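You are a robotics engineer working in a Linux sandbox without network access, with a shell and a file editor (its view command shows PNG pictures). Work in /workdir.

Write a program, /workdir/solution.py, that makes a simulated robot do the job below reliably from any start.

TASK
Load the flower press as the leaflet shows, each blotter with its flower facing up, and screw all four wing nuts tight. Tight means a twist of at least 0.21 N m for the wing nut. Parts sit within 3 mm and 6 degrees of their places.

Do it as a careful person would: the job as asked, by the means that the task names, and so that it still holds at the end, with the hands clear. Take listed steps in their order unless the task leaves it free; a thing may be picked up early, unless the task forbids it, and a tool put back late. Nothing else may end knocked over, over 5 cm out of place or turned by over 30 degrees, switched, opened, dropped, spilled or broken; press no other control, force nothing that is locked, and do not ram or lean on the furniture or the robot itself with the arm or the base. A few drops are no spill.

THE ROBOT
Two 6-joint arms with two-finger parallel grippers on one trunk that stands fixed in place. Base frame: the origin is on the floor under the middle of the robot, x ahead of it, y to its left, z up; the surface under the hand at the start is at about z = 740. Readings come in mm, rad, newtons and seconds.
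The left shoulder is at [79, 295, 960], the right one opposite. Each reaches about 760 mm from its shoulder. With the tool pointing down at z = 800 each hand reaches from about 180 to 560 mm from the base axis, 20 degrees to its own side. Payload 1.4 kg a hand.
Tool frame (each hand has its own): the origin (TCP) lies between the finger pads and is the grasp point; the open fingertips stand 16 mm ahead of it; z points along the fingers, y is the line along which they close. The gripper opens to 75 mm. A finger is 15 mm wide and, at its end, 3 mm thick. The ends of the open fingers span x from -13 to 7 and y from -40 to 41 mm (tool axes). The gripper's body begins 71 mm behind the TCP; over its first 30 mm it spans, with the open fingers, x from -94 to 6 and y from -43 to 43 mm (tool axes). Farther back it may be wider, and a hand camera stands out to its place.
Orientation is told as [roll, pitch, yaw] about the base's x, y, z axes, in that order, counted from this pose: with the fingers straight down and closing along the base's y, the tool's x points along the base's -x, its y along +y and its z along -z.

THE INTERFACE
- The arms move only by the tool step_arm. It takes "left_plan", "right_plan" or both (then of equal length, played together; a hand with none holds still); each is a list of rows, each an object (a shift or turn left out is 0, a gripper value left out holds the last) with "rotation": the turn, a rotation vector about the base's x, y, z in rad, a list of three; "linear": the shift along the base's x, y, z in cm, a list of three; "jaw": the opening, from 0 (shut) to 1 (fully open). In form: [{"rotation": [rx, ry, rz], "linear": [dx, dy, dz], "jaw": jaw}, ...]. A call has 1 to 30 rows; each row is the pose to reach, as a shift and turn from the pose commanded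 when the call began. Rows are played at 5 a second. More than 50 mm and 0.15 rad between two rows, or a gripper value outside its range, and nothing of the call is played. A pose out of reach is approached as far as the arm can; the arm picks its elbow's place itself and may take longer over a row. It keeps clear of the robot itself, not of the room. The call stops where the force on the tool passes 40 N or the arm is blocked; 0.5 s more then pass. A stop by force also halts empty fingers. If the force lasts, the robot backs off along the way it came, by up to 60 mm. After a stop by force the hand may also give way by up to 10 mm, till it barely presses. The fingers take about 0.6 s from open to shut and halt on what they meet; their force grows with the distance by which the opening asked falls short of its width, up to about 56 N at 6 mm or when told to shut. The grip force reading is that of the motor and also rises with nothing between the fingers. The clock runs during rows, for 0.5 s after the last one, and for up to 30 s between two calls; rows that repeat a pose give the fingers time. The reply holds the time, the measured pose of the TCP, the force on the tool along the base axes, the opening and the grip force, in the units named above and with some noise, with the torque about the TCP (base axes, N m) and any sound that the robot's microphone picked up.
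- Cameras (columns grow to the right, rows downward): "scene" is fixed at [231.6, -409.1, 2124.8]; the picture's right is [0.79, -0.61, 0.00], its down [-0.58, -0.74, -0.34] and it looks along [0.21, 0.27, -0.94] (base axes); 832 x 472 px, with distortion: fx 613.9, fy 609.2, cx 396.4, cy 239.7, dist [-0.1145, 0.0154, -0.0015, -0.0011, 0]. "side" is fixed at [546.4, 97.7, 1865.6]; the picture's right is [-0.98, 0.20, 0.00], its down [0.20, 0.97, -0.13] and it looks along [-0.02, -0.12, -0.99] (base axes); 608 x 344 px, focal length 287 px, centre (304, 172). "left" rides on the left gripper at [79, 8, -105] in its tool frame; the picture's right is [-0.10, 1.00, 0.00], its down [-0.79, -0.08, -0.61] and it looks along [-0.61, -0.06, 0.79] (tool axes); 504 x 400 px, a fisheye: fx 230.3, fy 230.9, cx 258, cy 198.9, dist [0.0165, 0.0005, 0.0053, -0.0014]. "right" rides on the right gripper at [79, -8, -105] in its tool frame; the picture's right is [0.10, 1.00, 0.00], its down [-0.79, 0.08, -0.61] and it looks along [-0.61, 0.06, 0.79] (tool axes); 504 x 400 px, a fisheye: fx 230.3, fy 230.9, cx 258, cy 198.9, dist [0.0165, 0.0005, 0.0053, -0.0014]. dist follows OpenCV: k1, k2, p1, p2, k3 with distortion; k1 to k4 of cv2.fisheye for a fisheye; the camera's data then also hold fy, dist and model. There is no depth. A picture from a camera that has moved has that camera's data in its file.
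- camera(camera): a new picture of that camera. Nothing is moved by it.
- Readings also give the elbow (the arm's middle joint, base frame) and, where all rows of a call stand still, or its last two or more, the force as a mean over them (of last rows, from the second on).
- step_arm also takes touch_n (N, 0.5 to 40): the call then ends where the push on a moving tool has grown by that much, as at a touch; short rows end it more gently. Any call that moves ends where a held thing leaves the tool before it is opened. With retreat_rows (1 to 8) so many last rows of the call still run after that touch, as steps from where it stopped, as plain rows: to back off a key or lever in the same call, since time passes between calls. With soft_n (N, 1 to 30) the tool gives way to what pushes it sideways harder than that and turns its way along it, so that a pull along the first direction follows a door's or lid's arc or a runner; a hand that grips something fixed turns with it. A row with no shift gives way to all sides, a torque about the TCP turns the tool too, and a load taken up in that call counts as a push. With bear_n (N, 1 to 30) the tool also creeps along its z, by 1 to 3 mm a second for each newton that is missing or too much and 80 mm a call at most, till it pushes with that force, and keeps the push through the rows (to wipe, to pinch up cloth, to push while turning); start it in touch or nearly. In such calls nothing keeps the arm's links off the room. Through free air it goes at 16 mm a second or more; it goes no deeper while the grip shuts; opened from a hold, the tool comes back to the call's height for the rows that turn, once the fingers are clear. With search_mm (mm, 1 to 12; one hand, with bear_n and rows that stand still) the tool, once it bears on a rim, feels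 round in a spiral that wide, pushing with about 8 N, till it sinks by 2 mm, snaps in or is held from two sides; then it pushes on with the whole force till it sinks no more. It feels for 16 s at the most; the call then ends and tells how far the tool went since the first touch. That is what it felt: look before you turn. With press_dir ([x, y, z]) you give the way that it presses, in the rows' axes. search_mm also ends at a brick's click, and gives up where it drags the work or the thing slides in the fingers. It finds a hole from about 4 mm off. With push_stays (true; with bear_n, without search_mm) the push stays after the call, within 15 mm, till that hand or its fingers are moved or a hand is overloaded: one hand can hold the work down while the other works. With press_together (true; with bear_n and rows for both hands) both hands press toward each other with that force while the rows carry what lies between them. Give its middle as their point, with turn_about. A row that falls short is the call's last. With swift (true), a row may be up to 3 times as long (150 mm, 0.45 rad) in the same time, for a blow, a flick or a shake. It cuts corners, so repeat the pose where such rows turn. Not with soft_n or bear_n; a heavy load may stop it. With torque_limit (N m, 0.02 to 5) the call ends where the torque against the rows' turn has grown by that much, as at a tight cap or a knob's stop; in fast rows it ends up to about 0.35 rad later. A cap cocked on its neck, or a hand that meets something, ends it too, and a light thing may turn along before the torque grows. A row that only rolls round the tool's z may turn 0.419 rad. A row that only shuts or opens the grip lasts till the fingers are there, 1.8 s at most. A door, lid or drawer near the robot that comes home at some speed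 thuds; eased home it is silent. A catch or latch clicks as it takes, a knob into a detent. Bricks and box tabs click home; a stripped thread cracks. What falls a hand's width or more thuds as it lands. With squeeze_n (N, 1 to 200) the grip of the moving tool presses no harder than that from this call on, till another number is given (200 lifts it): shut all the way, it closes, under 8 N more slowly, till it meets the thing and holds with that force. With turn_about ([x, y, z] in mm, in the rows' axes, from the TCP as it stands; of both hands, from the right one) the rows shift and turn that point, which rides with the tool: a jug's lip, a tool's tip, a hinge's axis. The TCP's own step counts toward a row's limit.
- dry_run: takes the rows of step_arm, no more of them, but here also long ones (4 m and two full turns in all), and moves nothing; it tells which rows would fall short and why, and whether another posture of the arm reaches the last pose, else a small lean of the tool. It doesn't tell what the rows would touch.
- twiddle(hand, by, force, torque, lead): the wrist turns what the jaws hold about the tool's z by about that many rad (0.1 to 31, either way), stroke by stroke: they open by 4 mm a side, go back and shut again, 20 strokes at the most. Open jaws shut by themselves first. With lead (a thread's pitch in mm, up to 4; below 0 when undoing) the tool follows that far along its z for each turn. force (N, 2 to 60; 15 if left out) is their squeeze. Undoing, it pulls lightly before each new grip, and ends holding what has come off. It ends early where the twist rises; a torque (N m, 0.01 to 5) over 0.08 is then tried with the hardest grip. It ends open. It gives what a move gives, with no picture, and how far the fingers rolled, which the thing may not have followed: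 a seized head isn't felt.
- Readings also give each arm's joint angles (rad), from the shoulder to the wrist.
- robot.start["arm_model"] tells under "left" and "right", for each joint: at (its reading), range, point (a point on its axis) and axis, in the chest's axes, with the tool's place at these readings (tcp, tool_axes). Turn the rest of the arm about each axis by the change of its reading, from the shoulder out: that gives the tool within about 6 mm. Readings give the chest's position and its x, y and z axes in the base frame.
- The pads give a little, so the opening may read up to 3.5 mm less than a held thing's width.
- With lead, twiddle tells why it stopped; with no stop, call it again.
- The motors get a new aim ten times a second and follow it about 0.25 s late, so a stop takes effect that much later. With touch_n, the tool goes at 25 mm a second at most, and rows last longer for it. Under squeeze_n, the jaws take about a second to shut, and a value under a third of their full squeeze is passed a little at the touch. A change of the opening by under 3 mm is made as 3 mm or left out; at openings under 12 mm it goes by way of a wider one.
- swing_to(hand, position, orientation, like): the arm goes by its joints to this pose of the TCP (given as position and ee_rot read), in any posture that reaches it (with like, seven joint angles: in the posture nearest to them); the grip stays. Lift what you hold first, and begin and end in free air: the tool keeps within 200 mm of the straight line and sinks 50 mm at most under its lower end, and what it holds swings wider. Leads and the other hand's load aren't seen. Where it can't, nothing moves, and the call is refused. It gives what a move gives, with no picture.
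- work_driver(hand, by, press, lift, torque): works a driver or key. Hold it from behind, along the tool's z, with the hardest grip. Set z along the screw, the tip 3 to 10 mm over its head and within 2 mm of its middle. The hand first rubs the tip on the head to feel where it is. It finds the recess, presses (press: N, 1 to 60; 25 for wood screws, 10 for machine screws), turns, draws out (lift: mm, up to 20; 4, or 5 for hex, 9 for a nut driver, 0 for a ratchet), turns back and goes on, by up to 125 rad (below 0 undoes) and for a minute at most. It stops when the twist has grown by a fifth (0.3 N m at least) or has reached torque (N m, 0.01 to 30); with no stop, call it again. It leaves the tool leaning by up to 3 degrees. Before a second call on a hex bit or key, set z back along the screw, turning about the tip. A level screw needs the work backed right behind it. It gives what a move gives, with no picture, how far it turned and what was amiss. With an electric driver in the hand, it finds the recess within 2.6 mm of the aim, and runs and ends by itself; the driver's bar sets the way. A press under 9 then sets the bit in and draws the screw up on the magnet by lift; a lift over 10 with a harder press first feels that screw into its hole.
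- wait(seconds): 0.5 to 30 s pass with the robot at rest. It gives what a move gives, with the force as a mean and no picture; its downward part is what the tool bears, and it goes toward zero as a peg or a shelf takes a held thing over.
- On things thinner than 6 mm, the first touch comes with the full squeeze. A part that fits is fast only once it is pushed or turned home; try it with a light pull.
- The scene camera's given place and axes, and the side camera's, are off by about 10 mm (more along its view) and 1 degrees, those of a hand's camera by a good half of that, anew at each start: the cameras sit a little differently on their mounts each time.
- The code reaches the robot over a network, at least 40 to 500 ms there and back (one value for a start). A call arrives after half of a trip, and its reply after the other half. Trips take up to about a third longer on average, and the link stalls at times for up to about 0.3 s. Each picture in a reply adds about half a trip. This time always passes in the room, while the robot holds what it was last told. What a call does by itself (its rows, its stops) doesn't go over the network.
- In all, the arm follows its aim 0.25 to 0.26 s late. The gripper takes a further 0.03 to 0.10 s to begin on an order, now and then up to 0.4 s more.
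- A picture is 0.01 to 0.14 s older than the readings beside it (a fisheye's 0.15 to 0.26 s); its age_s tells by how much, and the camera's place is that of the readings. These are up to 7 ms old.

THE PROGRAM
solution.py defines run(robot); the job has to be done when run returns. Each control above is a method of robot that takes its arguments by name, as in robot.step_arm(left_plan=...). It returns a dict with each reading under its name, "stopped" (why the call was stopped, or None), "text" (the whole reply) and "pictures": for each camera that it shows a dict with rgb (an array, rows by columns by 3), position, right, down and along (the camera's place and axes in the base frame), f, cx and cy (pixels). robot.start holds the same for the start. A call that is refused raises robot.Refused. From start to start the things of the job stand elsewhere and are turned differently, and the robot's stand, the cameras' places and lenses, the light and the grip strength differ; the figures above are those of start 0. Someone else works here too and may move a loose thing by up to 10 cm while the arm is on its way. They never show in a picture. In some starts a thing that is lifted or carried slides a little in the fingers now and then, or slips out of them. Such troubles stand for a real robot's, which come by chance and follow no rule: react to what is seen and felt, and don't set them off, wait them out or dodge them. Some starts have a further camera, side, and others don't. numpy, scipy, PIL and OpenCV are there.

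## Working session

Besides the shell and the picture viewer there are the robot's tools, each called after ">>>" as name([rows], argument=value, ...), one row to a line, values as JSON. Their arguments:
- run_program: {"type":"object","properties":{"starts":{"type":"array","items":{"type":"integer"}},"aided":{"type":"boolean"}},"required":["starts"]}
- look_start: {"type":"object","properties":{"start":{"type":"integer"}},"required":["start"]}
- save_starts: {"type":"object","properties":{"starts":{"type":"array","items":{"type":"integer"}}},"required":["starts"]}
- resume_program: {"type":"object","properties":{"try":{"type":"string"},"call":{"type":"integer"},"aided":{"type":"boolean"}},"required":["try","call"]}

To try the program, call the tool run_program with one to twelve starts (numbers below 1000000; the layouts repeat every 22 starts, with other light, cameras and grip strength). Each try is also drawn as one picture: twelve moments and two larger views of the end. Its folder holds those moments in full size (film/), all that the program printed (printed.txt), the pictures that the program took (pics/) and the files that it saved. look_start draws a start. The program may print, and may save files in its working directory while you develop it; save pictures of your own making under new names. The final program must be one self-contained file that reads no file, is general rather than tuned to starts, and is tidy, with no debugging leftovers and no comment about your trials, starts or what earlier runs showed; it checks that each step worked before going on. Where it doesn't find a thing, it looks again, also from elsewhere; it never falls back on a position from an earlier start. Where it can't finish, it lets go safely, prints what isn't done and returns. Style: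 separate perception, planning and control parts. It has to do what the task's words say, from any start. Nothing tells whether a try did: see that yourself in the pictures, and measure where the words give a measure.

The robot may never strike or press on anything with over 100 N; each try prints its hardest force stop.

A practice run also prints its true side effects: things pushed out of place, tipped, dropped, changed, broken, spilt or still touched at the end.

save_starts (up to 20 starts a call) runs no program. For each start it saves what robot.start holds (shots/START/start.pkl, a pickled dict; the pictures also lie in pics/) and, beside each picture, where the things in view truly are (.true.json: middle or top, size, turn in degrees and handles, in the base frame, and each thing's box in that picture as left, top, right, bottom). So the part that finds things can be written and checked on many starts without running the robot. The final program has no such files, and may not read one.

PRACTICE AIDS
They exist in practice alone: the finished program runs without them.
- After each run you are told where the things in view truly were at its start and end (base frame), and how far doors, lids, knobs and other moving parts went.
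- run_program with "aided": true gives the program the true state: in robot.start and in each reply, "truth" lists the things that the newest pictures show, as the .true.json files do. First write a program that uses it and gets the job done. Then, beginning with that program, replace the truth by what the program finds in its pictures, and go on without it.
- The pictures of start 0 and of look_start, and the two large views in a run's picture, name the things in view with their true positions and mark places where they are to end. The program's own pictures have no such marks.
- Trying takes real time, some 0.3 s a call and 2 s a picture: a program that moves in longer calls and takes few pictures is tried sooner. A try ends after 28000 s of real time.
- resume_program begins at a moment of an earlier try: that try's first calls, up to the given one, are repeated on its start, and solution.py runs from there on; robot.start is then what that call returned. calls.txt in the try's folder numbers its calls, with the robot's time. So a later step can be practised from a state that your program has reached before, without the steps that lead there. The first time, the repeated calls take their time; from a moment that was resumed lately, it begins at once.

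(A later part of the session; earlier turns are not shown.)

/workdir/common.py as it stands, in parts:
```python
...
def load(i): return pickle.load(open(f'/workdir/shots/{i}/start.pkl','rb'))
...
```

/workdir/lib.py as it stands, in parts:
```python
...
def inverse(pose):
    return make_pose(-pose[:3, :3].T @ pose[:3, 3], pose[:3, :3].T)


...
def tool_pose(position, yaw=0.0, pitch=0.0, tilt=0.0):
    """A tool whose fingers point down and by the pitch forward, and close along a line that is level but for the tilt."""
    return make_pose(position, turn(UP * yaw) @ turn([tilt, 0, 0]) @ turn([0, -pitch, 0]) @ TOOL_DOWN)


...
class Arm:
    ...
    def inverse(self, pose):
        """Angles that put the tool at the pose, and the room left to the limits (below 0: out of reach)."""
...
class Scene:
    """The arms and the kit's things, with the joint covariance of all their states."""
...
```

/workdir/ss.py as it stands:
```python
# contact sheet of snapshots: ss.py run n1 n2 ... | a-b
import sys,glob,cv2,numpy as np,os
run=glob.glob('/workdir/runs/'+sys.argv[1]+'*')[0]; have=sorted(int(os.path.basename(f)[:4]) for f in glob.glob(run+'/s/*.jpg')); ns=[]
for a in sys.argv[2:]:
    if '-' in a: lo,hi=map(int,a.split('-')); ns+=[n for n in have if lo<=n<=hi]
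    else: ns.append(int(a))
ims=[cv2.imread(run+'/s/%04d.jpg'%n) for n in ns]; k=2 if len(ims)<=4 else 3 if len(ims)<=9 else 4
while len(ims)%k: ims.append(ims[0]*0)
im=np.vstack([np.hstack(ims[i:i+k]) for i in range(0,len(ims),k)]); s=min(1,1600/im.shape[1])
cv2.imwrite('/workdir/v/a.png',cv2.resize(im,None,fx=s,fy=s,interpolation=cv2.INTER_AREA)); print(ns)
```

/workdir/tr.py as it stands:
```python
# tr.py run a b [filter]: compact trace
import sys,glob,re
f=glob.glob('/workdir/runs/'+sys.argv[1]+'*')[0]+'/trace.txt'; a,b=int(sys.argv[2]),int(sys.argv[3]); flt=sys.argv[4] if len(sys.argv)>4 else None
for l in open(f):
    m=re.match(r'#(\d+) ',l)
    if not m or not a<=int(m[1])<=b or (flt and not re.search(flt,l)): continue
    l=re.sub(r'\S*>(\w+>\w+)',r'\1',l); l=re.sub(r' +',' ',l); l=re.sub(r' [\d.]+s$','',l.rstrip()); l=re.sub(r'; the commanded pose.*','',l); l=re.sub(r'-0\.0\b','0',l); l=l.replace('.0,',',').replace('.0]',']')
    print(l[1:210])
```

View /workdir/v/a.png

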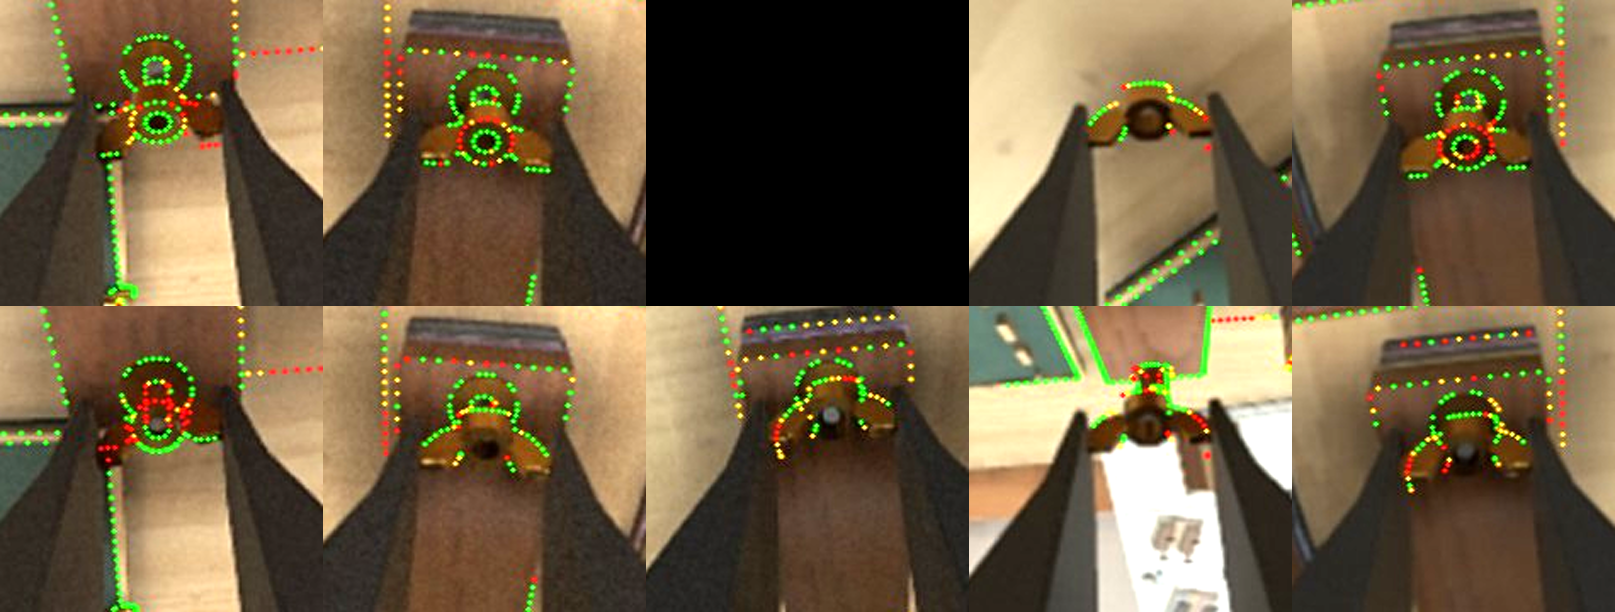

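```bash
cd /workdir; sed -n 80,219p src/p1_model.py; cat src/p2_vision.py
```

```text
    """Tip of a stud in the base's frame; stack is +1 for the left one, end +1 for the far one."""
    return np.array([end * HOLE_X, stack * STUD_Y, STUD_TOP])


STUDS = ((1, 1), (1, -1), (-1, 1), (-1, -1))


def cylinder(radius, low, high):
    return np.vstack([Edges.circle(0, z, radius, "brass", count=24).points for z in (low, high)])


# The corners of the brass things' convex parts. A nut's origin is the top of its hub; its wings lie along y.
BRASS_PARTS = {"washer": [cylinder(WASHER_RADIUS, -THICKNESS["washer"] / 2, THICKNESS["washer"] / 2)],
               "nut": [cylinder(HUB_RADIUS, -HUB_HEIGHT, 0.0)]
               + [np.array([[face * WING_THICKNESS / 2, side * y, z] for face in (-1, 1) for y, z in WING_OUTLINE])
                  for side in (-1, 1)]}


def underside(kind):
    """How far a part reaches below its origin."""
    return HUB_HEIGHT if kind == "nut" else THICKNESS[kind] / 2


def holes_of(kind):
    """Where the studs enter a part, in its own frame."""
    return np.array([[x, 0, -underside(kind)] for x in ((-HOLE_X, HOLE_X) if kind in PLATES else (0,))])


def shape_of(kind):
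    """Boxes and edges of a thing. Trays and the base have their origin on the table, plates in the middle."""
    if kind == "tray":
        x, y, z = TRAY_X + TRAY_RIM, TRAY_Y + TRAY_RIM, (0, TRAY_HEIGHT)
        boxes = [box((-x, x), (-y, y), (0, TRAY_FLOOR))]
        boxes += [box((s * TRAY_X, s * x), (-y, y), z) for s in (-1, 1)]
        boxes += [box((-x, x), (s * TRAY_Y, s * y), z) for s in (-1, 1)]
        posts = [(peg, SMALL_PARTS_Y, 1.5, 1.5, TRAY_REST + 2) for peg in PEGS_X["washer"]]
        posts += [(peg, SMALL_PARTS_Y, 1.5, 1.5, TRAY_REST - 2) for peg in PEGS_X["nut"]]
        posts += [(peg, SMALL_PARTS_Y, 12, 3, TRAY_REST) for peg in PEGS_X["washer"]]
        posts += [(s * RISER_X, seat, 4, 13, TRAY_REST) for s in (-1, 1) for seat in PLATE_SEATS_Y]
        boxes += [box((a - da, a + da), (b - db, b + db), (0, top)) for a, b, da, db, top in posts]
        edges = [Edges.rectangle(TRAY_X, TRAY_Y, TRAY_HEIGHT, "wood", -1, 7.0),
                 Edges.rectangle(x, y, TRAY_HEIGHT, "wood", 1, 7.0, needs_wall=True)]
    elif kind == "base":
        x, y = BASE_LENGTH / 2, BASE_WIDTH / 2
        boxes = [box((-x, x), (-y, y), (0, BASE_HEIGHT))]
        boxes += [box(tip[0] + np.array([-2, 2]), tip[1] + np.array([-2, 2]), (BASE_HEIGHT, STUD_TOP))
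                  for tip in itertools.starmap(stud_tip, STUDS)]
        edges = [Edges.rectangle(x, y, BASE_HEIGHT, "wood")]
    elif kind == "washer":
        z = underside(kind)
        boxes = [box((-7.5, 7.5), (-4.5, 4.5), (-z, z)), box((-4.5, 4.5), (-7.5, 7.5), (-z, z))]
        edges = [Edges.circle(0, z, WASHER_RADIUS, "brass", count=32), Edges.circle(0, z, WASHER_BORE, "brass", -1)]
    elif kind == "nut":
        boxes = [box((-5, 5), (-4, 4), (-HUB_HEIGHT, 0)), box((-4, 4), (-5, 5), (-HUB_HEIGHT, 0))]
        boxes += [box((-1.2, 1.2), (side * 8, side * 14.5), (-2, 7.5)) for side in (-1, 1)]
        edges = [Edges.circle(0, 0, HUB_RADIUS, "hub", count=20), Edges.circle(0, 0, NUT_BORE, "hub", -1)]
    else:
        x, y, z = PLATE_LENGTH / 2, PLATE_WIDTH / 2, underside(kind)
        boxes = [box((-x, x), (-y, y), (-z, z))]
        edges = [Edges.rectangle(x, y, z, kind)]
        edges += [Edges.circle(end * HOLE_X, z, HOLE_RADIUS, kind, -1) for end in (-1, 1)]
        if kind == "board":
            edges.append(Edges.rectangle(x, y, -z, kind, needs_wall=True))
    return np.array(boxes), edges


class Body:
    """A rigid thing. Its pose is kept relative to its carrier: the table (None), the base or an arm."""

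    def __init__(self, kind, block):
        self.kind, self.block = kind, block
        self.boxes, self.edges = shape_of(kind)
        self.parts = BRASS_PARTS.get(kind) or [corners(one_box) for one_box in self.boxes]
        self.points = np.vstack(self.parts)
        self.found, self.strayed, self.misses, self.freedom = False, False, 0, np.zeros(6)
        self.seen, self.support, self.squash = 0.0, 0.0, 1.0
        self.put(np.eye(4), None)

    def put(self, pose, carrier):
        self.carrier = carrier
        self.local = squared_up(inverse(carrier.pose) @ pose if carrier else pose)

    @property
    def pose(self):
        return self.carrier.pose @ self.local if self.carrier else self.local

    @property
    def position(self):
        return self.pose[:3, 3]

    def chain(self):
        """The body and all that carries it."""
        link = self
        while link:
            yield link
            link = link.carrier

    def state(self):
        return self.local

    def restore(self, state, change):
        self.local = nudged(state, change)

    def twist_per_change(self):
        """How the body's twist in the base frame follows from a change of its state."""
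        return np.kron(np.eye(2), self.carrier.pose[:3, :3] if self.carrier else np.eye(3))


class Relief:
    """A map of how high the given things stand over the table."""

    ORIGIN, SIZE = np.array([100.0, -750.0]), (700, 1500)

    def __init__(self, bodies, elsewhere=()):
        """Elsewhere are further things, each as a pose and a body that is thought to stand there."""
        self.heights = np.full(self.SIZE, TABLE_Z, np.float32)
        parts = [apply(pose, part) for pose, body in [*((body.pose, body) for body in bodies), *elsewhere] for part in body.parts]
        for part in sorted(parts, key=lambda part: part[:, 2].max()):
            fill_outline(self.heights, (part[:, :2] - self.ORIGIN)[:, ::-1], float(part[:, 2].max()))
        self._widened = {0: self.heights}
        self._gaps = None

    def _at(self, image, points):
        cells = np.clip(np.round(points[..., :2] - self.ORIGIN).astype(int), 0, np.array(self.SIZE) - 1)
        return image[cells[..., 0], cells[..., 1]]

    def height(self, points, within=0):
        """The highest top within so many whole mm of each point."""
        if within not in self._widened:
            self._widened[within] = cv2.dilate(self.heights, cv2.getStructuringElement(cv2.MORPH_ELLIPSE, (2 * within + 1,) * 2))
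        return self._at(self._widened[within], points)

    def gap(self, points):
        """Distance from each point to the nearest thing, below 0 inside one."""
        if self._gaps is None:
            bare = (self.heights < TABLE_Z + 1).astype(np.uint8)
            self._gaps = cv2.distanceTransform(bare, cv2.DIST_L2, 5) - cv2.distanceTransform(1 - bare, cv2.DIST_L2, 5)
        return self._at(self._gaps, points)


# ======================================================================================
# Perception: pictures, and fitting the shapes to the edges in them
# ======================================================================================

class View:
    """A hand camera's fisheye picture together with the pose it was taken from."""

    def __init__(self, picture, pose, table_colour=None):
        self.rgb = picture["rgb"].astype(np.float32)
        self.focal = np.array([picture["f"], picture["fy"]])
        self.centre = np.array([picture["cx"], picture["cy"]])
        self.distortion = np.r_[np.asarray(picture["dist"])[3::-1], 1.0]
        self.size = np.array(self.rgb.shape[1::-1])
        self.pose = pose
        width, height = self.size
        upper_middle = self.rgb[:height // 4, width // 4:-width // 4]
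        self.table_colour = np.median(upper_middle, axis=(0, 1)) if table_colour is None else table_colour
        self.blockers = []
        self._classes = self._past_hand = None

    @property
    def eye(self):
        return self.pose[:3, 3]

    def project(self, points):
        local = (points - self.eye) @ self.pose[:3, :3]
        radius = np.maximum(np.hypot(local[..., 0], local[..., 1]), 1e-9)
        angle = np.arctan2(radius, local[..., 2])
        bent = np.where(angle < 1.5, angle * np.polyval(self.distortion, angle ** 2), 10.0)
        return self.centre + self.focal * local[..., :2] * (bent / radius)[..., None]

    def rays(self, pixels):
        flat = (pixels - self.centre) / self.focal
        bent = np.maximum(np.linalg.norm(flat, axis=-1), 1e-9)
        angle = bent
        for _ in range(6):
            angle = bent / np.polyval(self.distortion, angle ** 2)
        local = np.concatenate([flat * (np.sin(angle) / bent)[..., None], np.cos(angle)[..., None]], -1)
        return local @ self.pose[:3, :3].T

    def sensitivity(self, points):
        """Pixels that each point moves per mm along each axis (points by 2 by 3)."""
        return (self.project(points[:, None] + 0.01 * np.eye(3)) - self.project(points)[:, None]).swapaxes(1, 2) / 0.01

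    def on_level(self, points, z):
        """Where the lines of sight through the points meet the level z."""
        return self.eye + (points - self.eye) * ((z - self.eye[2]) / (points[..., 2:] - self.eye[2]))

    def shows(self, pixels, margin=4):
        within = ((pixels > margin) & (pixels < self.size - 1 - margin)).all(-1)
        return within & (np.linalg.norm((pixels - self.centre) / self.focal, axis=-1) < 1.09)

    def sample(self, pixels, image=None):
        """The image's values at a two-dimensional array of pixel places."""
        places = pixels.astype(np.float32)
        return cv2.remap(self.rgb if image is None else image, places[..., 0], places[..., 1], cv2.INTER_CUBIC,
                         borderMode=cv2.BORDER_REPLICATE)

    def likeness(self, colours, name, tolerance=1.0, shade=0.4):
        """How well colours match a named one, from 0 to 1, allowing for so much shade.

        Shade makes a colour warmer, and glare, most of all on the varnished boards, makes it cooler.
        """
        if name == "brass":
            return self._brassiness(colours)
        gap = np.log(np.maximum(colours, 0) + 12) - np.log(self.table_colour * COLOURS[name] + 12)
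        brightness = gap.mean(-1)
        cooling = 0.08 * brightness + 0.25 * np.maximum(brightness, 0) * (name == "board")
        hue = np.linalg.norm(gap - brightness[..., None] - cooling[..., None] * [-1, 0, 1], axis=-1)
        return np.exp(-0.5 * ((hue / 0.11) ** 2 + (brightness / np.where(brightness < 0, shade, 0.4)) ** 2) / tolerance ** 2)

    def _brassiness(self, colours):
        """Brass ranges from nearly black to bright, so only its lack of blue tells it, or else its white glare."""
        red, green, blue = np.moveaxis(np.log(np.maximum(colours, 0) + 8) - np.log(self.table_colour + 8), -1, 0)
        hue = np.clip((green - blue - 0.17) / 0.2, 0, 1) * np.clip((0.5 - np.abs(red - green - 0.15)) / 0.15, 0, 1)
        glare = np.clip((colours[..., 1] - max(1.25 * self.table_colour[1], 215)) / 25, 0, 1)
        return np.maximum(hue, 0.55 * glare)

    def mask_of(self, name):
        """Where the named colour fits the picture better than those of the other large faces."""
        names = PLATES + ("wood", "lining")
        if self._classes is None:
            likeness = np.array([self.likeness(self.rgb, other, 1.2) for other in names])
            self._classes = np.where(likeness.max(0) > 0.15, likeness.argmax(0), -1)
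        return self._classes == names.index(name)

    def past_hand(self, arm):
        """An image that is 1 where the picture shows the room and 0 where it shows the arm's own hand."""
        if self._past_hand is None:
            pixels = grid(np.arange(2.0, self.size[1], 4), np.arange(2.0, self.size[0], 4), 0)[..., 1::-1]
            directions = self.rays(pixels).reshape(-1, 3) @ arm.pose[:3, :3]
            free = np.isinf(first_hits(arm.mount[:3, 3], directions, hand_boxes(arm.opening))).reshape(pixels.shape[:2])
            self._past_hand = np.kron(free & self.shows(pixels), np.ones((4, 4), np.float32))
        return self._past_hand

    def unhidden(self, points):
        """Which points the camera sees past the blockers, each of which is a pose and boxes."""
        reach = np.linalg.norm(points - self.eye, axis=1)
        directions = (points - self.eye) / reach[:, None]
        free = np.ones(len(points), bool)
        for pose, boxes in self.blockers:
            origin, local = apply(inverse(pose), self.eye), directions @ pose[:3, :3]
            hull = np.array([[boxes[:, 0].min(0), boxes[:, 1].max(0)]])
            near = free & (np.all((origin > hull[0, 0]) & (origin < hull[0, 1])) | (first_hits(origin, local, hull) < reach))
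            free[near] = first_hits(origin, local[near], boxes) > reach[near] - 0.6
        return free


class Probes:
    """Places where the model expects an edge in a picture, and the edges found near each of them."""

    CANDIDATES = 4

    def __init__(self, view, points, outward, tangent, colours, owners):
        self.view, self.points, self.colours, self.owners = view, points, colours, owners
        self.pixels = view.project(points)
        sensitivity = view.sensitivity(points)
        along = np.einsum("nij,nj->ni", sensitivity, tangent)
        self.along = unit(along)
        across = self.along[:, ::-1] * [1, -1]
        self.across = across * np.sign(np.einsum("ni,nij,nj->n", across, sensitivity, outward))[:, None]
        self.gain = np.einsum("ni,nij->nj", self.across, sensitivity)
        self.weight = np.clip(np.linalg.norm(along, axis=1), 0.2, 1.0)
        self.offsets = self.quality = None

    def motion(self, pivot):
        """Pixels that each edge moves outward per unit of a twist about the pivot."""
        return np.hstack([self.gain, np.cross(self.points - pivot, self.gain)])

    def _size(self, steps):
        """How large steps in colour are. Round brass, which may be as dark as what lies behind it, the hue counts most."""
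        red, green, blue = self.view.table_colour
        plain, hue = np.linalg.norm(steps, axis=2), steps @ [blue / red / 2, blue / green / 2, -1.0]
        return np.where(self.colours[:, None] == "brass", np.hypot(0.5 * plain, 2.5 * hue), plain)

    def search(self, reach):
        """Finds the best steps from each face's own colour to another within so many pixels."""
        steps = np.arange(-reach - 2.5, reach + 2.51, 0.5)
        line = self.pixels[:, None] + self.across[:, None] * steps[:, None]
        profile = np.mean([self.view.sample(line + self.along[:, None] * side) for side in (-1.0, 0.0, 1.0)], 0)
        inside, outside = (profile[:, :-10] + profile[:, 2:-8]) / 2, (profile[:, 8:-2] + profile[:, 10:]) / 2
        slope = self._size(profile[:, 6:-4] - profile[:, 4:-6])
        contrast = self._size(inside - outside) / (np.linalg.norm(inside + outside, axis=2) / 2 + 60)
        quality = np.zeros_like(slope)
        for name in set(self.colours):
            rows = self.colours == name
            leeway = (1.7, 0.4) if name in ("steel", "hub", "finger") else (1.0, 0.8)
            within, beyond = (self.view.likeness(side[rows], name, *leeway) for side in (inside, outside))
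            quality[rows] = np.sqrt(within) * np.clip(0.6 + 2 * (within - beyond), 0.05, 1)
        quality *= np.clip((contrast - 0.03) / 0.15, 0, 1)
        before, after = np.roll(slope, 1, 1), np.roll(slope, -1, 1)
        quality *= (slope > before) & (slope >= after) & (slope > 0.4 * ndimage.maximum_filter1d(slope, 9, axis=1))
        quality[:, [0, -1]] = 0
        places = steps[5:-5] + 0.25 * (before - after) / np.minimum(before + after - 2 * slope, -1e-6)
        best = np.argsort(-quality, axis=1)[:, :self.CANDIDATES]
        self.quality = np.take_along_axis(quality, best, 1)
        self.offsets = np.where(self.quality > 0, np.take_along_axis(places, best, 1), 0)
        return self

    def match(self, predicted, scale):
        """For predicted offsets: the offset of the best edge near each, and how much it counts."""
        weights = self.quality / (1 + ((self.offsets - predicted[..., None]) / scale) ** 2) ** 2
        return self.offsets[np.arange(len(self.offsets)), weights.argmax(-1)], weights.max(-1) * self.weight

    def best_guess(self, motion, starts=128):
        """The change that lays most edges on found ones, tried from many starting guesses.

        The motion is in pixels per standard deviation of independent unknowns, and so is the result.
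        """
        directions = np.linalg.eigh(motion.T @ motion)[1][:, -10:]
        motion = motion @ directions
        guesses = 1.2 * np.random.default_rng(0).standard_normal((starts, motion.shape[1]))
        guesses[0] = 0
        for scale in (8, 6, 4, 3, 2, 1.5, 1.2, 1):
            targets, weights = self.match(guesses @ motion.T, scale)
            weighted = (weights / scale ** 2)[:, None] * motion.T
            guesses = np.linalg.solve(weighted @ motion + np.eye(motion.shape[1]), weighted @ targets[..., None])[..., 0]
        scores = self.match(guesses @ motion.T, 1.5)[1].sum(1) - 0.5 * (guesses ** 2).sum(1)
        return directions @ guesses[scores.argmax()]


def nut_outline(view, pose):
    """Points, outward ways and tangents along a wing nut's silhouette."""
    parts = [apply(pose, part) for part in BRASS_PARTS["nut"]]
    pixels = [view.project(part).astype(np.float32) for part in parts]
    hulls = [cv2.convexHull(flat, returnPoints=False)[:, 0] for flat in pixels]
    for part, hull in zip(parts, hulls):
        corners = part[np.r_[hull, hull[0]]]
        lengths = np.r_[0, np.cumsum(np.linalg.norm(np.diff(corners, axis=0), axis=1))]
        places = np.arange(0.8, lengths[-1], 1.6)
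        sides = np.searchsorted(lengths, places) - 1
        tangent = unit(corners[sides + 1] - corners[sides])
        points = corners[sides] + tangent * (places - lengths[sides])[:, None]
        outward = unit(np.cross(tangent, view.eye - points))
        outward *= np.sign(((points - part.mean(0)) * outward).sum(1))[:, None]
        keep = np.array([all(cv2.pointPolygonTest(flat[ring], pixel, False) < 0 for flat, ring in zip(pixels, hulls))
                         for pixel in view.project(points + outward).tolist()], bool)
        yield points[keep], outward[keep], tangent[keep]


def expected_edges(view, body):
    """Points, outward ways, tangents and colour of the body's edges that face the camera."""
    rotation = body.pose[:3, :3]
    for edges in body.edges:
        points = apply(body.pose, edges.points * [1, body.squash, 1])
        outward, normal = edges.outward @ rotation.T, rotation[:, 2]
        toward = unit(view.eye - points)
        keep, facing = (toward @ normal > 0.25) & (normal[2] > 0.6), (toward * outward).sum(1)
        if edges.needs_wall:
            keep &= facing > 0.3
        if body.kind == "washer":
            points -= THICKNESS["washer"] * normal * (facing > 0)[:, None]
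        yield points[keep], outward[keep], np.cross(normal, outward[keep]), edges.colour
    if body.kind == "nut":
        for outline in nut_outline(view, body.pose):
            yield *outline, "brass"
    if body.kind == "base":
        axis = rotation[:, 2]
        for stud, side in itertools.product(STUDS, (-1, 1)):
            line = apply(body.pose, stud_tip(*stud)) - np.arange(2.5, STUD_TOP - BASE_HEIGHT - 2, 3.0)[:, None] * axis
            sideways = np.cross(axis, unit(view.eye - line))
            keep = np.linalg.norm(sideways, axis=1) > 0.2
            outward = side * unit(sideways[keep])
            yield line[keep] + STUD_RADIUS * outward, outward, np.tile(axis, (len(outward), 1)), "steel"


def lay_probes(view, bodies, farthest=430.0):
    """Probes on all the visible edges of the bodies; None if there are hardly any."""
    parts = [(points, outward, tangent, np.full(len(points), colour, object), np.full(len(points), index))
             for index, body in enumerate(bodies) for points, outward, tangent, colour in expected_edges(view, body)]
    if not parts:
        return None
    columns = [np.concatenate(column) for column in zip(*parts)]
    keep = view.shows(view.project(columns[0])) & (np.linalg.norm(columns[0] - view.eye, axis=1) < farthest)
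    points, outward = columns[0][keep], columns[1][keep]
    lifted = points + unit(view.eye - points) * np.where(columns[3][keep] == "steel", 6.0, 0.0)[:, None]
    keep[keep] = view.unhidden(lifted - 1.2 * outward) & view.unhidden(lifted + 1.2 * outward)
    return Probes(view, *(column[keep] for column in columns)) if keep.sum() >= 8 else None


def finger_probes(view, opening):
    """Probes on the fingers' outlines, for a view whose pose is given in the tool frame."""
    levels = np.arange(15.0, -42.0, -1.5)
    back, thickness = finger_at(levels)
    points, outward, tangent = [], [], []
    for side in (-1, 1):
        inner = side * opening / 2
        for x, y, sense in ((back, inner + 0 * levels, -side), (FINGER_FRONT + 0 * levels, inner + side * thickness, side)):
            curve = np.stack([x, y, levels], 1)
            points.append(curve)
            tangent.append(unit(np.gradient(curve, axis=0)))
            outward.append(np.tile([0.0, sense, 0.0], (len(curve), 1)))
        points.append(np.tile([FINGER_FRONT, inner + side * FINGER_THICKNESS[0] / 2, FINGER_TIP], (6, 1)))
        tangent.append(np.tile([0.0, 1.0, 0.0], (6, 1)))
        outward.append(np.tile(UP, (6, 1)))
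    points = np.concatenate(points)
    return Probes(view, points, np.concatenate(outward), np.concatenate(tangent),
                  np.full(len(points), "finger", object), np.zeros(len(points), int))


def fit_mount(shots, nominal):
    """The camera's true pose in the tool frame, from (picture, opening) shots of the empty fingers."""
    deviations = np.repeat([7.0, 0.008], 3)
    stiffness = np.diag(deviations ** -2)
    views = [View(picture, nominal) for picture, _ in shots]
    probes = finger_probes(views[0], shots[0][1]).search(30)
    mount, swelling = nudged(nominal, deviations * probes.best_guess(-probes.motion(views[0].eye) * deviations)), 0.0
    for scale in (4.0, 3.0, 2.0, 1.0, 0.7, 0.7):
        information, pull, support = np.zeros((7, 7)), np.zeros(7), []
        information[:6, :6], pull[:6] = stiffness, stiffness @ twist_between(mount, nominal)
        information[6, 6] = 4.0
        for view, (_, opening) in zip(views, shots):
            view.pose = mount
            probes = finger_probes(view, opening).search(8)
            motion = np.c_[-probes.motion(view.eye), np.ones(len(probes.points))]
            targets, weights = probes.match(np.full(len(motion), swelling), scale)
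            information += motion.T * weights @ motion
            pull += motion.T @ (weights * targets)
            support.append(weights.mean())
        step = np.linalg.solve(information, pull)
        mount, swelling = nudged(mount, step[:6]), step[6]
    return mount, np.mean(support)
```

```bash
cd /workdir; python tr.py 035_start125 1592 2500 'mv l|SETB|STEP' | cut -c1-170 | head -24; cat runs/035_start125/printed.txt | tail -3; python - <<'E'
import pickle,numpy as np
s=pickle.load(open('shots/0/start.pkl','rb'))
print(s['arm_model']['left']); print([k for k in s])
import sys; sys.path.insert(0,'.')
from lib import *
sc=Scene(s); a=sc.arms['left']
for x in (400,450,480,500,510,515,520,525,530,535,540):
    q,r=a.inverse(tool_pose([x,300,860])); print(x,q.round(2),round(r,3))
E
```

```text
1592 mv l 3 [567.7,337.9,888.5] w74.6 F [1,1,0] T-0.04 move>_find_command !! None ['stops so far: 1']
1592 SETBACK the left hand doesn't reach where it is to go travel>move
1592 SETBACK the left hand doesn't arrive where it is to go look_at>travel
1604 mv l 13 [493.5,121.2,931.7] w74.6 F [-11,4,-3] T0.02 travel>move !! None ['stops so far: 1']
1606 mv l 16 [310.3,367,926.9] w74.6 F [2,0,0] T0.02 travel>move !! None ['stops so far: 1']
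1610 mv l 19 [418.3,114.6,928.7] w74.6 F [-3,1,-0] T0.00 travel>move !! None ['stops so far: 1']
1612 mv l 19 [309.1,381,927.2] w74.6 F [2,0,1] T0.02 travel>move !! None ['stops so far: 1']
1616 mv l 17 [556,125.9,925.4] w74.6 F [-4,1,-0] T0.02 travel>move !! None ['stops so far: 1']
1618 mv l 16 [312.1,386.2,927] w74.6 F [2,0,-0] T0.00 travel>move !! None ['stops so far: 1']
1626 mv l 18 [298.2,114.3,926.7] w74.6 F [-1,0,1] T0.00 travel>move !! None ['stops so far: 1']
1628 mv l 14 [508.1,235.4,929.1] w74.6 F [-4,1,-1] T0.03 travel>move !! None ['stops so far: 1']
1630 mv l 15 [309.4,382.2,925.8] w74.6 F [1,-1,0] T0.00 travel>move !! None ['stops so far: 1']
1634 mv l 15 [420.2,238.9,928.1] w74.6 F [-2,1,0] T0.02 travel>move !! None ['stops so far: 1']
1636 mv l 14 [308.2,380.8,927.5] w74.6 F [2,-0,0] T-0.02 travel>move !! None ['stops so far: 1']
1640 mv l 17 [565.6,240.9,927.3] w74.6 F [0,-0,0] T-0.02 travel>move !! None ['stops so far: 1']
1642 mv l 16 [312.4,384.2,927.3] w74.6 F [1,0,1] T0.00 travel>move !! None ['stops so far: 1']
1646 mv l 10 [299.6,237.8,926.8] w74.6 F [2,-0,1] T0.02 travel>move !! None ['stops so far: 1']
1648 mv l 10 [308.2,382,926.8] w74.6 F [-1,0,-0] T-0.03 travel>move !! None ['stops so far: 1']
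1651 mv l 15 [510.1,360.2,931.6] w74.6 F [-3,0,-2] T-0.03 travel>move !! None ['stops so far: 1']
1657 mv l 11 [420.3,358.9,925.7] w74.6 F [2,-0,1] T0.04 travel>move !! None ['stops so far: 1']
1659 mv l 10 [555.6,358.7,925.8] w74.6 F [-3,-0,-0] T0.02 travel>move !! None ['stops so far: 1']
1663 mv l 14 [299.4,360.5,925.7] w74.6 F [1,-0,-0] T0.00 travel>move !! None ['stops so far: 1']
1669 mv l 17 [500.4,477.2,930.3] w74.6 F [-2,-2,-1] T0.04 travel>move !! None ['stops so far: 1']
1673 mv l 13 [390,475.7,925.9] w74.6 F [2,0,-0] T0.02 travel>move !! None ['stops so far: 1']
While trying to slide the press back: the left hand doesn't reach where it is to go.
The press is loaded and all four wing nuts are tight.
calls 1806 clock 3478 real 7582
{'at': [0.26826, 0.21799, 0.0, 1.51495, 1.41232, 1.56539, 0.26861], 'range': [[-2.58309, 3.01942], [-1.53589, 2.05949], [0.0, 0.0], [0.03491, 3.05433], [-1.53589, 1.53589], [0.03491, 3.10669], [-2.05949, 2.05949]], 'point': [[60.0, 300.0, -40.9], [79.3, 294.7, 0.0], [79.3, 294.7, 0.0], [134.3, 279.5, 257.8], [376.8, 212.9, 277.4], [414.6, 202.5, 203.3], [376.4, 212.8, 168.1]], 'axis': [[0.0, 0.0, -1.0], [0.2651, 0.9642, 0.0], [0.0, 0.0, 0.0], [0.2651, 0.9642, 0.0], [0.2651, 0.9642, 0.0], [0.9642, -0.2651, -0.0036], [0.0049, 0.0042, 1.0]], 'slides': [False, False, False, False, False, False, False], 'tcp': [331.7, 212.3, 37.4], 'tool_axes': [[-1.0, -0.0003, 0.0049], [-0.0003, 1.0, -0.0042], [-0.0049, -0.0042, -1.0]]}
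['stopped', 'text', 'clock', 'left_position', 'left_ee_rot', 'left_force', 'left_torque', 'left_width', 'left_grasp_force', 'left_joint angles', 'left_elbow', 'right_position', 'right_ee_rot', 'right_force', 'right_torque', 'right_width', 'right_grasp_force', 'right_joint angles', 'right_elbow', 'chest position', 'chest axes', 'pictures', 'arm_model']
400 [-0.    0.51  1.67  0.96  1.57 -0.  ] 0.572
450 [-0.    0.7   1.36  1.08  1.57 -0.  ] 0.396
480 [-0.    0.83  1.13  1.18  1.57 -0.  ] 0.254
500 [-0.    0.93  0.94  1.26  1.57 -0.  ] 0.158
510 [-0.    1.    0.83  1.32  1.57 -0.  ] 0.11
515 [-0.    1.03  0.76  1.35  1.57 -0.  ] 0.086
520 [-0.    1.07  0.68  1.39  1.57 -0.  ] 0.062
525 [-0.    1.12  0.59  1.43  1.57 -0.  ] 0.038
530 [-0.    1.19  0.45  1.5   1.57 -0.  ] 0.014
535 [-0.    1.3   0.24  1.6   1.57 -0.  ] -0.069
540 [-0.    1.3   0.24  1.6   1.57 -0.  ] -0.066
```

```bash
cd /workdir; python tr.py 035_start125 1574 2500 'look.*(\+|bas)|SETB' | cut -c1-150 | tail -12; python ss.py 035_start125 1560 1570 1571 1575 1577 1581
```

```text
1754 look r _return_base>slide_base | bas0.58 pur0.46 boa0.40 inn22.5/0.3 A43A67
1756 look r _return_base>slide_base | bas0.63 boa0.45 inn4.8/0.3 A71
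1763 look r _return_base>slide_base | bas0.61 boa0.49 | held [-14.9,0.8,64.6] inn0.9/1.9 A70
1768 SETBACK the right hand doesn't reach where it is to go slide_base>shift
1774 look l _return_base>slide_base | bas0.63 boa0.47 inn12.9/0.3 A72
1776 look l _return_base>slide_base | bas0.58 boa0.38 inn0.7/0.0 A69
1780 look l _return_base>slide_base | bas0.57 pur0.48 boa0.47 | held [-17,0.9,61.9] inn3.9/1.4 A68
1785 SETBACK the left hand doesn't reach where it is to go slide_base>shift
1790 look l _return_base>slide_base | bas0.62 boa0.42 inn7.6/0.6 A70
1792 look l _return_base>slide_base | bas0.52 boa0.48 was0.47 nut0.37 was0.43 inn6.8/0.3 A59
1799 look l _return_base>slide_base | bas0.59 pur0.46 | held [-17,0.9,65] inn1.4/1.2 A69
1804 look l _return_base>slide_base | bas0.63 boa0.44 nut0.44 inn9.2/0.3 A68
[1560, 1570, 1571, 1575, 1577, 1581]
```

View /workdir/v/a.png

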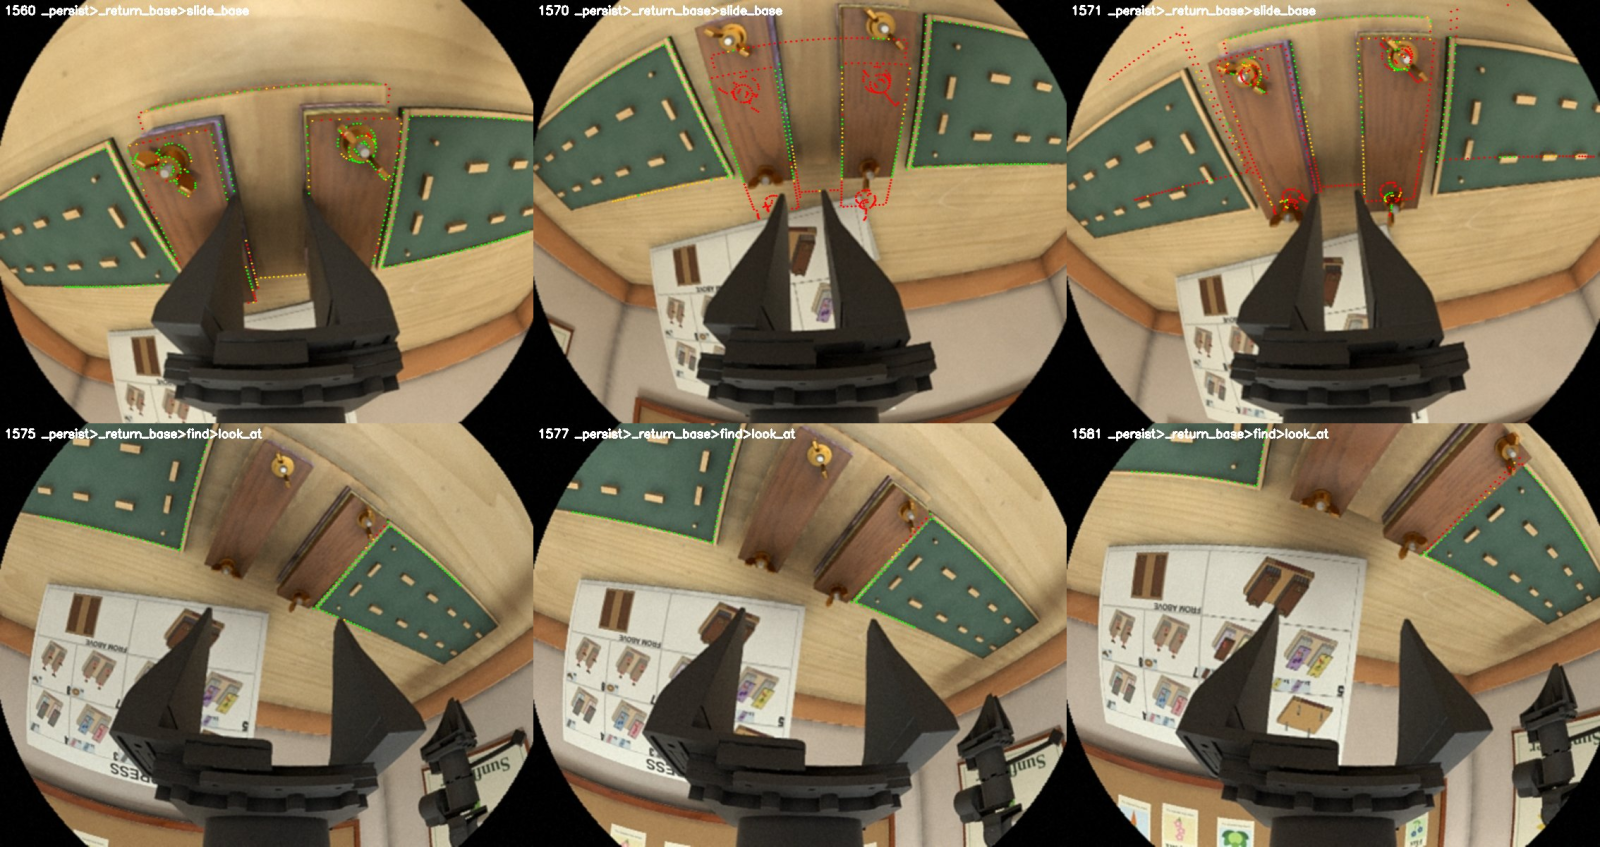

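```bash
cd /workdir; python tr.py 035_start125 1574 1756 'look ' | cut -c1-70 | awk '{printf "%s %s %s %s; ", $1,$3,$(NF-1),$NF}'; python ss.py 035_start125 1583 1594 1596 1598 1600 1602 1609 1611 1615
```

```text
1575 r inn0.8/0.0 T; 1577 r inn0.3/0.1 T; 1579 r inn0.3/0.1 T; 1581 r inn0.4/0.0 T; 1583 r inn0.3/0.0 T; 1594 r inn0.7/0.0 T; 1596 r inn0.3/0.1 T; 1598 r inn0.4/0.0 T; 1600 r inn0.6/0.0 T; 1602 r inn0.4/0.0 T; 1605 l inn14.2/1.1 tT; 1608 r inn0.8/0.1 T; 1611 l inn1.8/0.1 T; 1614 r inn0.5/0.1 T; 1617 l inn3.6/0.3 T; 1620 r inn0.7/0.1 T; 1622 r inn0.7/0.0 T; 1624 r inn0.8/0.1 T; 1627 l inn1.4/0.2 T; 1629 l inn2.0/0.2 T; 1632 r inn0.8/0.1 T; 1635 l inn0.9/0.1 T; 1638 r inn1.7/0.1 T; 1641 l inn2.9/0.3 T; 1644 r inn1.0/0.1 T; 1647 l inn0.6/0.1 T; 1650 r inn1.1/0.1 T; 1652 l inn1.0/0.2 T; 1654 r inn1.1/0.1 T; 1656 r inn1.5/0.2 T; 1658 l inn0.3/0.1 T; 1660 l inn1.7/0.1 T; 1662 r inn0.5/0.1 T; 1664 l inn0.4/0.0 T; 1666 r inn1.1/0.1 T; 1668 r inn0.8/0.1 T; 1670 l inn0.5/0.0 T; 1672 r inn0.8/0.0 T; 1674 l inn0.5/0.1 T; 1676 l inn1.7/0.1 T; 1678 r inn1.4/0.1 T; 1680 l inn0.7/0.1 T; 1682 r inn0.5/0.1 T; 1684 r inn0.3/0.0 T; 1686 r inn0.5/0.1 T; 1688 r inn0.7/0.1 TtT; 1690 r inn0.5/0.0 T; 1693 l inn1.8/0.3 T; 1696 r inn0.5/0.0 T; 1699 l +nut[519,-47,804] +felt[46; 1701 l inn1.7/0.3 A69; 1703 l inn0.6/0.1 A72; 1707 l boa0.43 boa0.49; 1717 l nut0.48 nut0.45; 1719 l boa0.41 inn4.6/0; 1725 l held [; 1737 l inn8.3/0.3 A68; 1739 l inn1.7/0.1 A69; 1743 l held [; 1754 r boa0.40 inn22.5/; 1756 r inn4.8/0.3 A71; [ WARN:0@0.019] global loadsave.cpp:275 findDecoder imread_('/workdir/runs/035_start125/s/1609.jpg'): can't open/read file: check file path/integrity
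[ WARN:0@0.020] global loadsave.cpp:275 findDecoder imread_('/workdir/runs/035_start125/s/1615.jpg'): can't open/read file: check file path/integrity
Traceback (most recent call last):
  File "/workdir/ss.py", line 9, in <module>
    im=np.vstack([np.hstack(ims[i:i+k]) for i in range(0,len(ims),k)]); s=min(1,1600/im.shape[1])
                  ~~~~~~~~~^^^^^^^^^^^^
ValueError: all the input arrays must have same number of dimensions, but the array at index 0 has 1 dimension(s) and the array at index 1 has 3 dimension(s)
```

View /workdir/v/a.png

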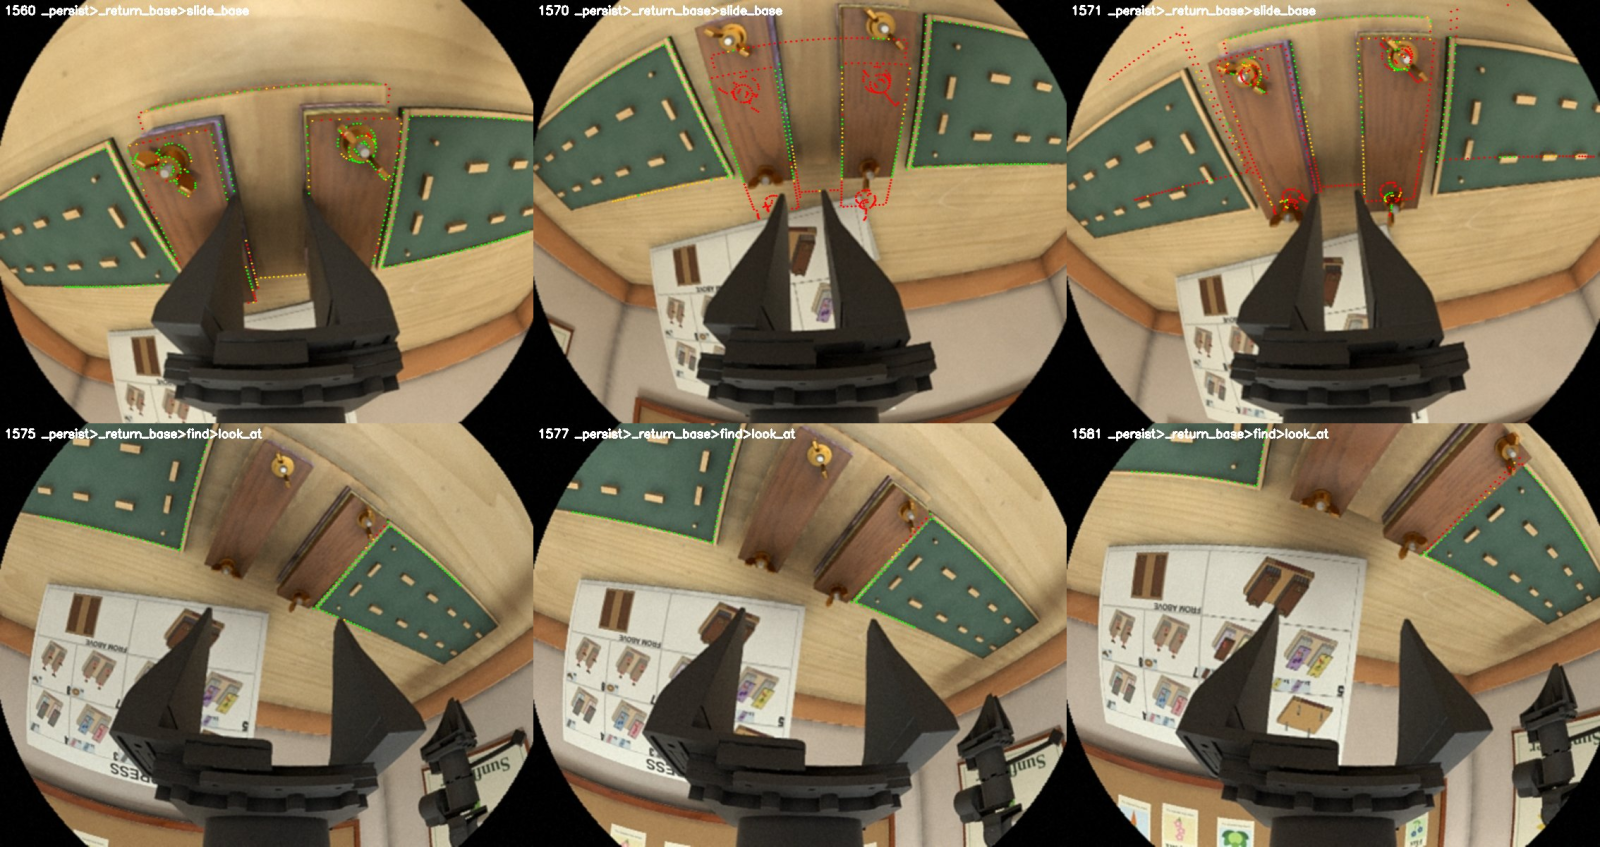

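```bash
cd /workdir; python tr.py 035_start112 745 1030 'PICK|PUT|PUSH|SETB|STEP|>pick \|' | cut -c1-150; python ss.py 035_start112 779 795 824 840 869 885
```

```text
768 STEP put the near right nut on t=1398 real=3213 cpu=111
775 PICK nut [629,82,747] lean90 L pitch0.72 along0 lift3.6 firm1.00 slack13 width31.0 ahead1 head0.01 gr
777 look l _set_aside>pick | inn1.8/1.5 A90
779 look l _set_aside>pick | inn0.7/0.9 A94
780 look l _set_aside>pick | inn0.5/0.7 A95
780 SETBACK the nut isn't where it should be _set_aside>pick
791 PICK nut [629,82,747] lean90 L pitch0.72 along0 lift3.6 firm1.00 slack13 width31.0 ahead1 head-0.00 gr
793 look l _set_aside>pick | inn0.7/0.8 A88
795 look l _set_aside>pick | inn0.9/0.3 A91
796 look l _set_aside>pick | inn0.2/0.2 A91
796 SETBACK the nut isn't where it should be _set_aside>pick
807 PUSH nut [629,82,746] [17,17,0] [749, 749, 749, 740, 740]
820 PICK nut [629,82,747] lean91 L pitch0.72 along0 lift3.6 firm1.00 slack13 width31.0 ahead0 head-0.01 gr
822 look l _set_aside>pick | inn0.6/0.4 A90
824 look l _set_aside>pick | inn0.8/0.4 A92
825 look l _set_aside>pick | inn0.1/0.1 A92
825 SETBACK the nut isn't where it should be _set_aside>pick
836 PICK nut [629,82,747] lean91 L pitch0.72 along0 lift3.7 firm1.00 slack13 width31.0 ahead1 head0.00 gr
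838 look l _set_aside>pick | inn0.8/0.5 A91
840 look l _set_aside>pick | inn0.3/0.4 A94
841 look l _set_aside>pick | inn0.3/0.4 A94
841 SETBACK the nut isn't where it should be _set_aside>pick
852 PUSH nut [629,81,746] [17,17,0] [749, 749, 749, 744, 740]
865 PICK nut [629,81,747] lean91 L pitch0.72 along0 lift3.7 firm1.00 slack13 width31.0 ahead1 head0.00 gr
867 look l _set_aside>pick | inn0.8/0.9 A92
869 look l _set_aside>pick | inn0.9/0.8 A94
870 look l _set_aside>pick | inn0.3/0.5 A94
870 SETBACK the nut isn't where it should be _set_aside>pick
881 PICK nut [629,82,746] lean90 L pitch0.72 along0 lift3.7 firm1.00 slack13 width31.0 ahead1 head0.00 gr
883 look l _set_aside>pick | inn2.8/1.8 A93
885 look l _set_aside>pick | inn0.6/0.9 A94
886 look l _set_aside>pick | inn0.3/0.4 A94
886 SETBACK the nut isn't where it should be _set_aside>pick
897 PUSH nut [629,82,747] [17,-17,0] [749, 749, 749, 745, 740]
910 PUSH nut [640,76,747] [-0,-12,0] [740, 740, 740, 740]
923 PICK nut [640,64,747] lean91 L pitch0.63 along0 lift3.5 firm0.44 slack13 width28.4 ahead3 head-0.33 gr
925 look l _set_aside>pick | inn1.5/0.9 A88
927 look l _set_aside>pick | inn0.3/0.6 A82
930 look l _set_aside>pick | inn0.3/1.2 A86
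931 SETBACK the fingers didn't get hold of the nut _set_aside>pick
940 PICK nut [629,71,747] lean90 L pitch0.72 along0 lift6.2 firm0.32 slack13 width8.0 ahead2 head-0.81 HUB
942 look l _set_aside>pick | inn4.8/3.1 A78
944 look l _set_aside>pick | inn1.2/1.1 A83
947 look l _set_aside>pick | inn0.3/0.4 A87
950 look l _set_aside>pick | nut0.84 | held [8.8,3.9,19.2] inn0.4/0.0 A90
954 PUT nut [379.8,268.7,747] lean126 roll2 pitch0.78 yaw-0.01 tilt-0.56 low740.6 tips751.0
962 PICK nut [380,268,745] lean123 L pitch-0.60 along0 lift6.2 firm0.94 slack13 width31.0 ahead-1 head1.55 gr
964 look l _set_aside>pick | inn1.3/0.3 A95
966 look l _set_aside>pick | inn0.4/0.4 A95
970 look l _set_aside>pick | inn0.1/0.3 A94
973 look l _set_aside>pick | nut0.94 | held [-0.1,0,14.9] inn0.2/0.0 A95
977 PUT nut [350.8,209.3,750.9] lean33 roll1 pitch0.99 yaw-0.00 tilt-0.00 low740.7 tips743.2
985 PICK nut [340,212,748] lean1 L pitch0.00 along0 lift0.0 firm1.00 slack13 width31.0 ahead0 head-0.08
987 look l _load>pick | bas0.75 nut0.42 inn1.3/1.0 A76
989 look l _load>pick | bas0.72 nut0.40 nut0.00 inn0.2/0.0 A65n
990 look l _load>pick | bas0.72 nut0.42 nut0.00 inn0.1/0.0 A65n
990 SETBACK the nut isn't where it should be _load>pick
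1018 PICK nut [268,279,748] lean2 L pitch-0.24 along0 lift0.0 firm1.00 slack13 width31.0 ahead0 head0.10
1020 look l _load>pick | bas0.72 nut0.47 nut0.44 nut0.50 inn0.7/0.7 A71
1022 look l _load>pick | bas0.74 nut0.48 inn0.3/0.5 A74
1025 look l _load>pick | bas0.67 nut0.31 was0.43 inn0.4/0.5 A68
1029 look l _load>pick | bas0.73 nut0.42 nut0.70 | held [-2.2,-0.1,13] inn0.8/0.0 A72
[779, 795, 824, 840, 869, 885]
```

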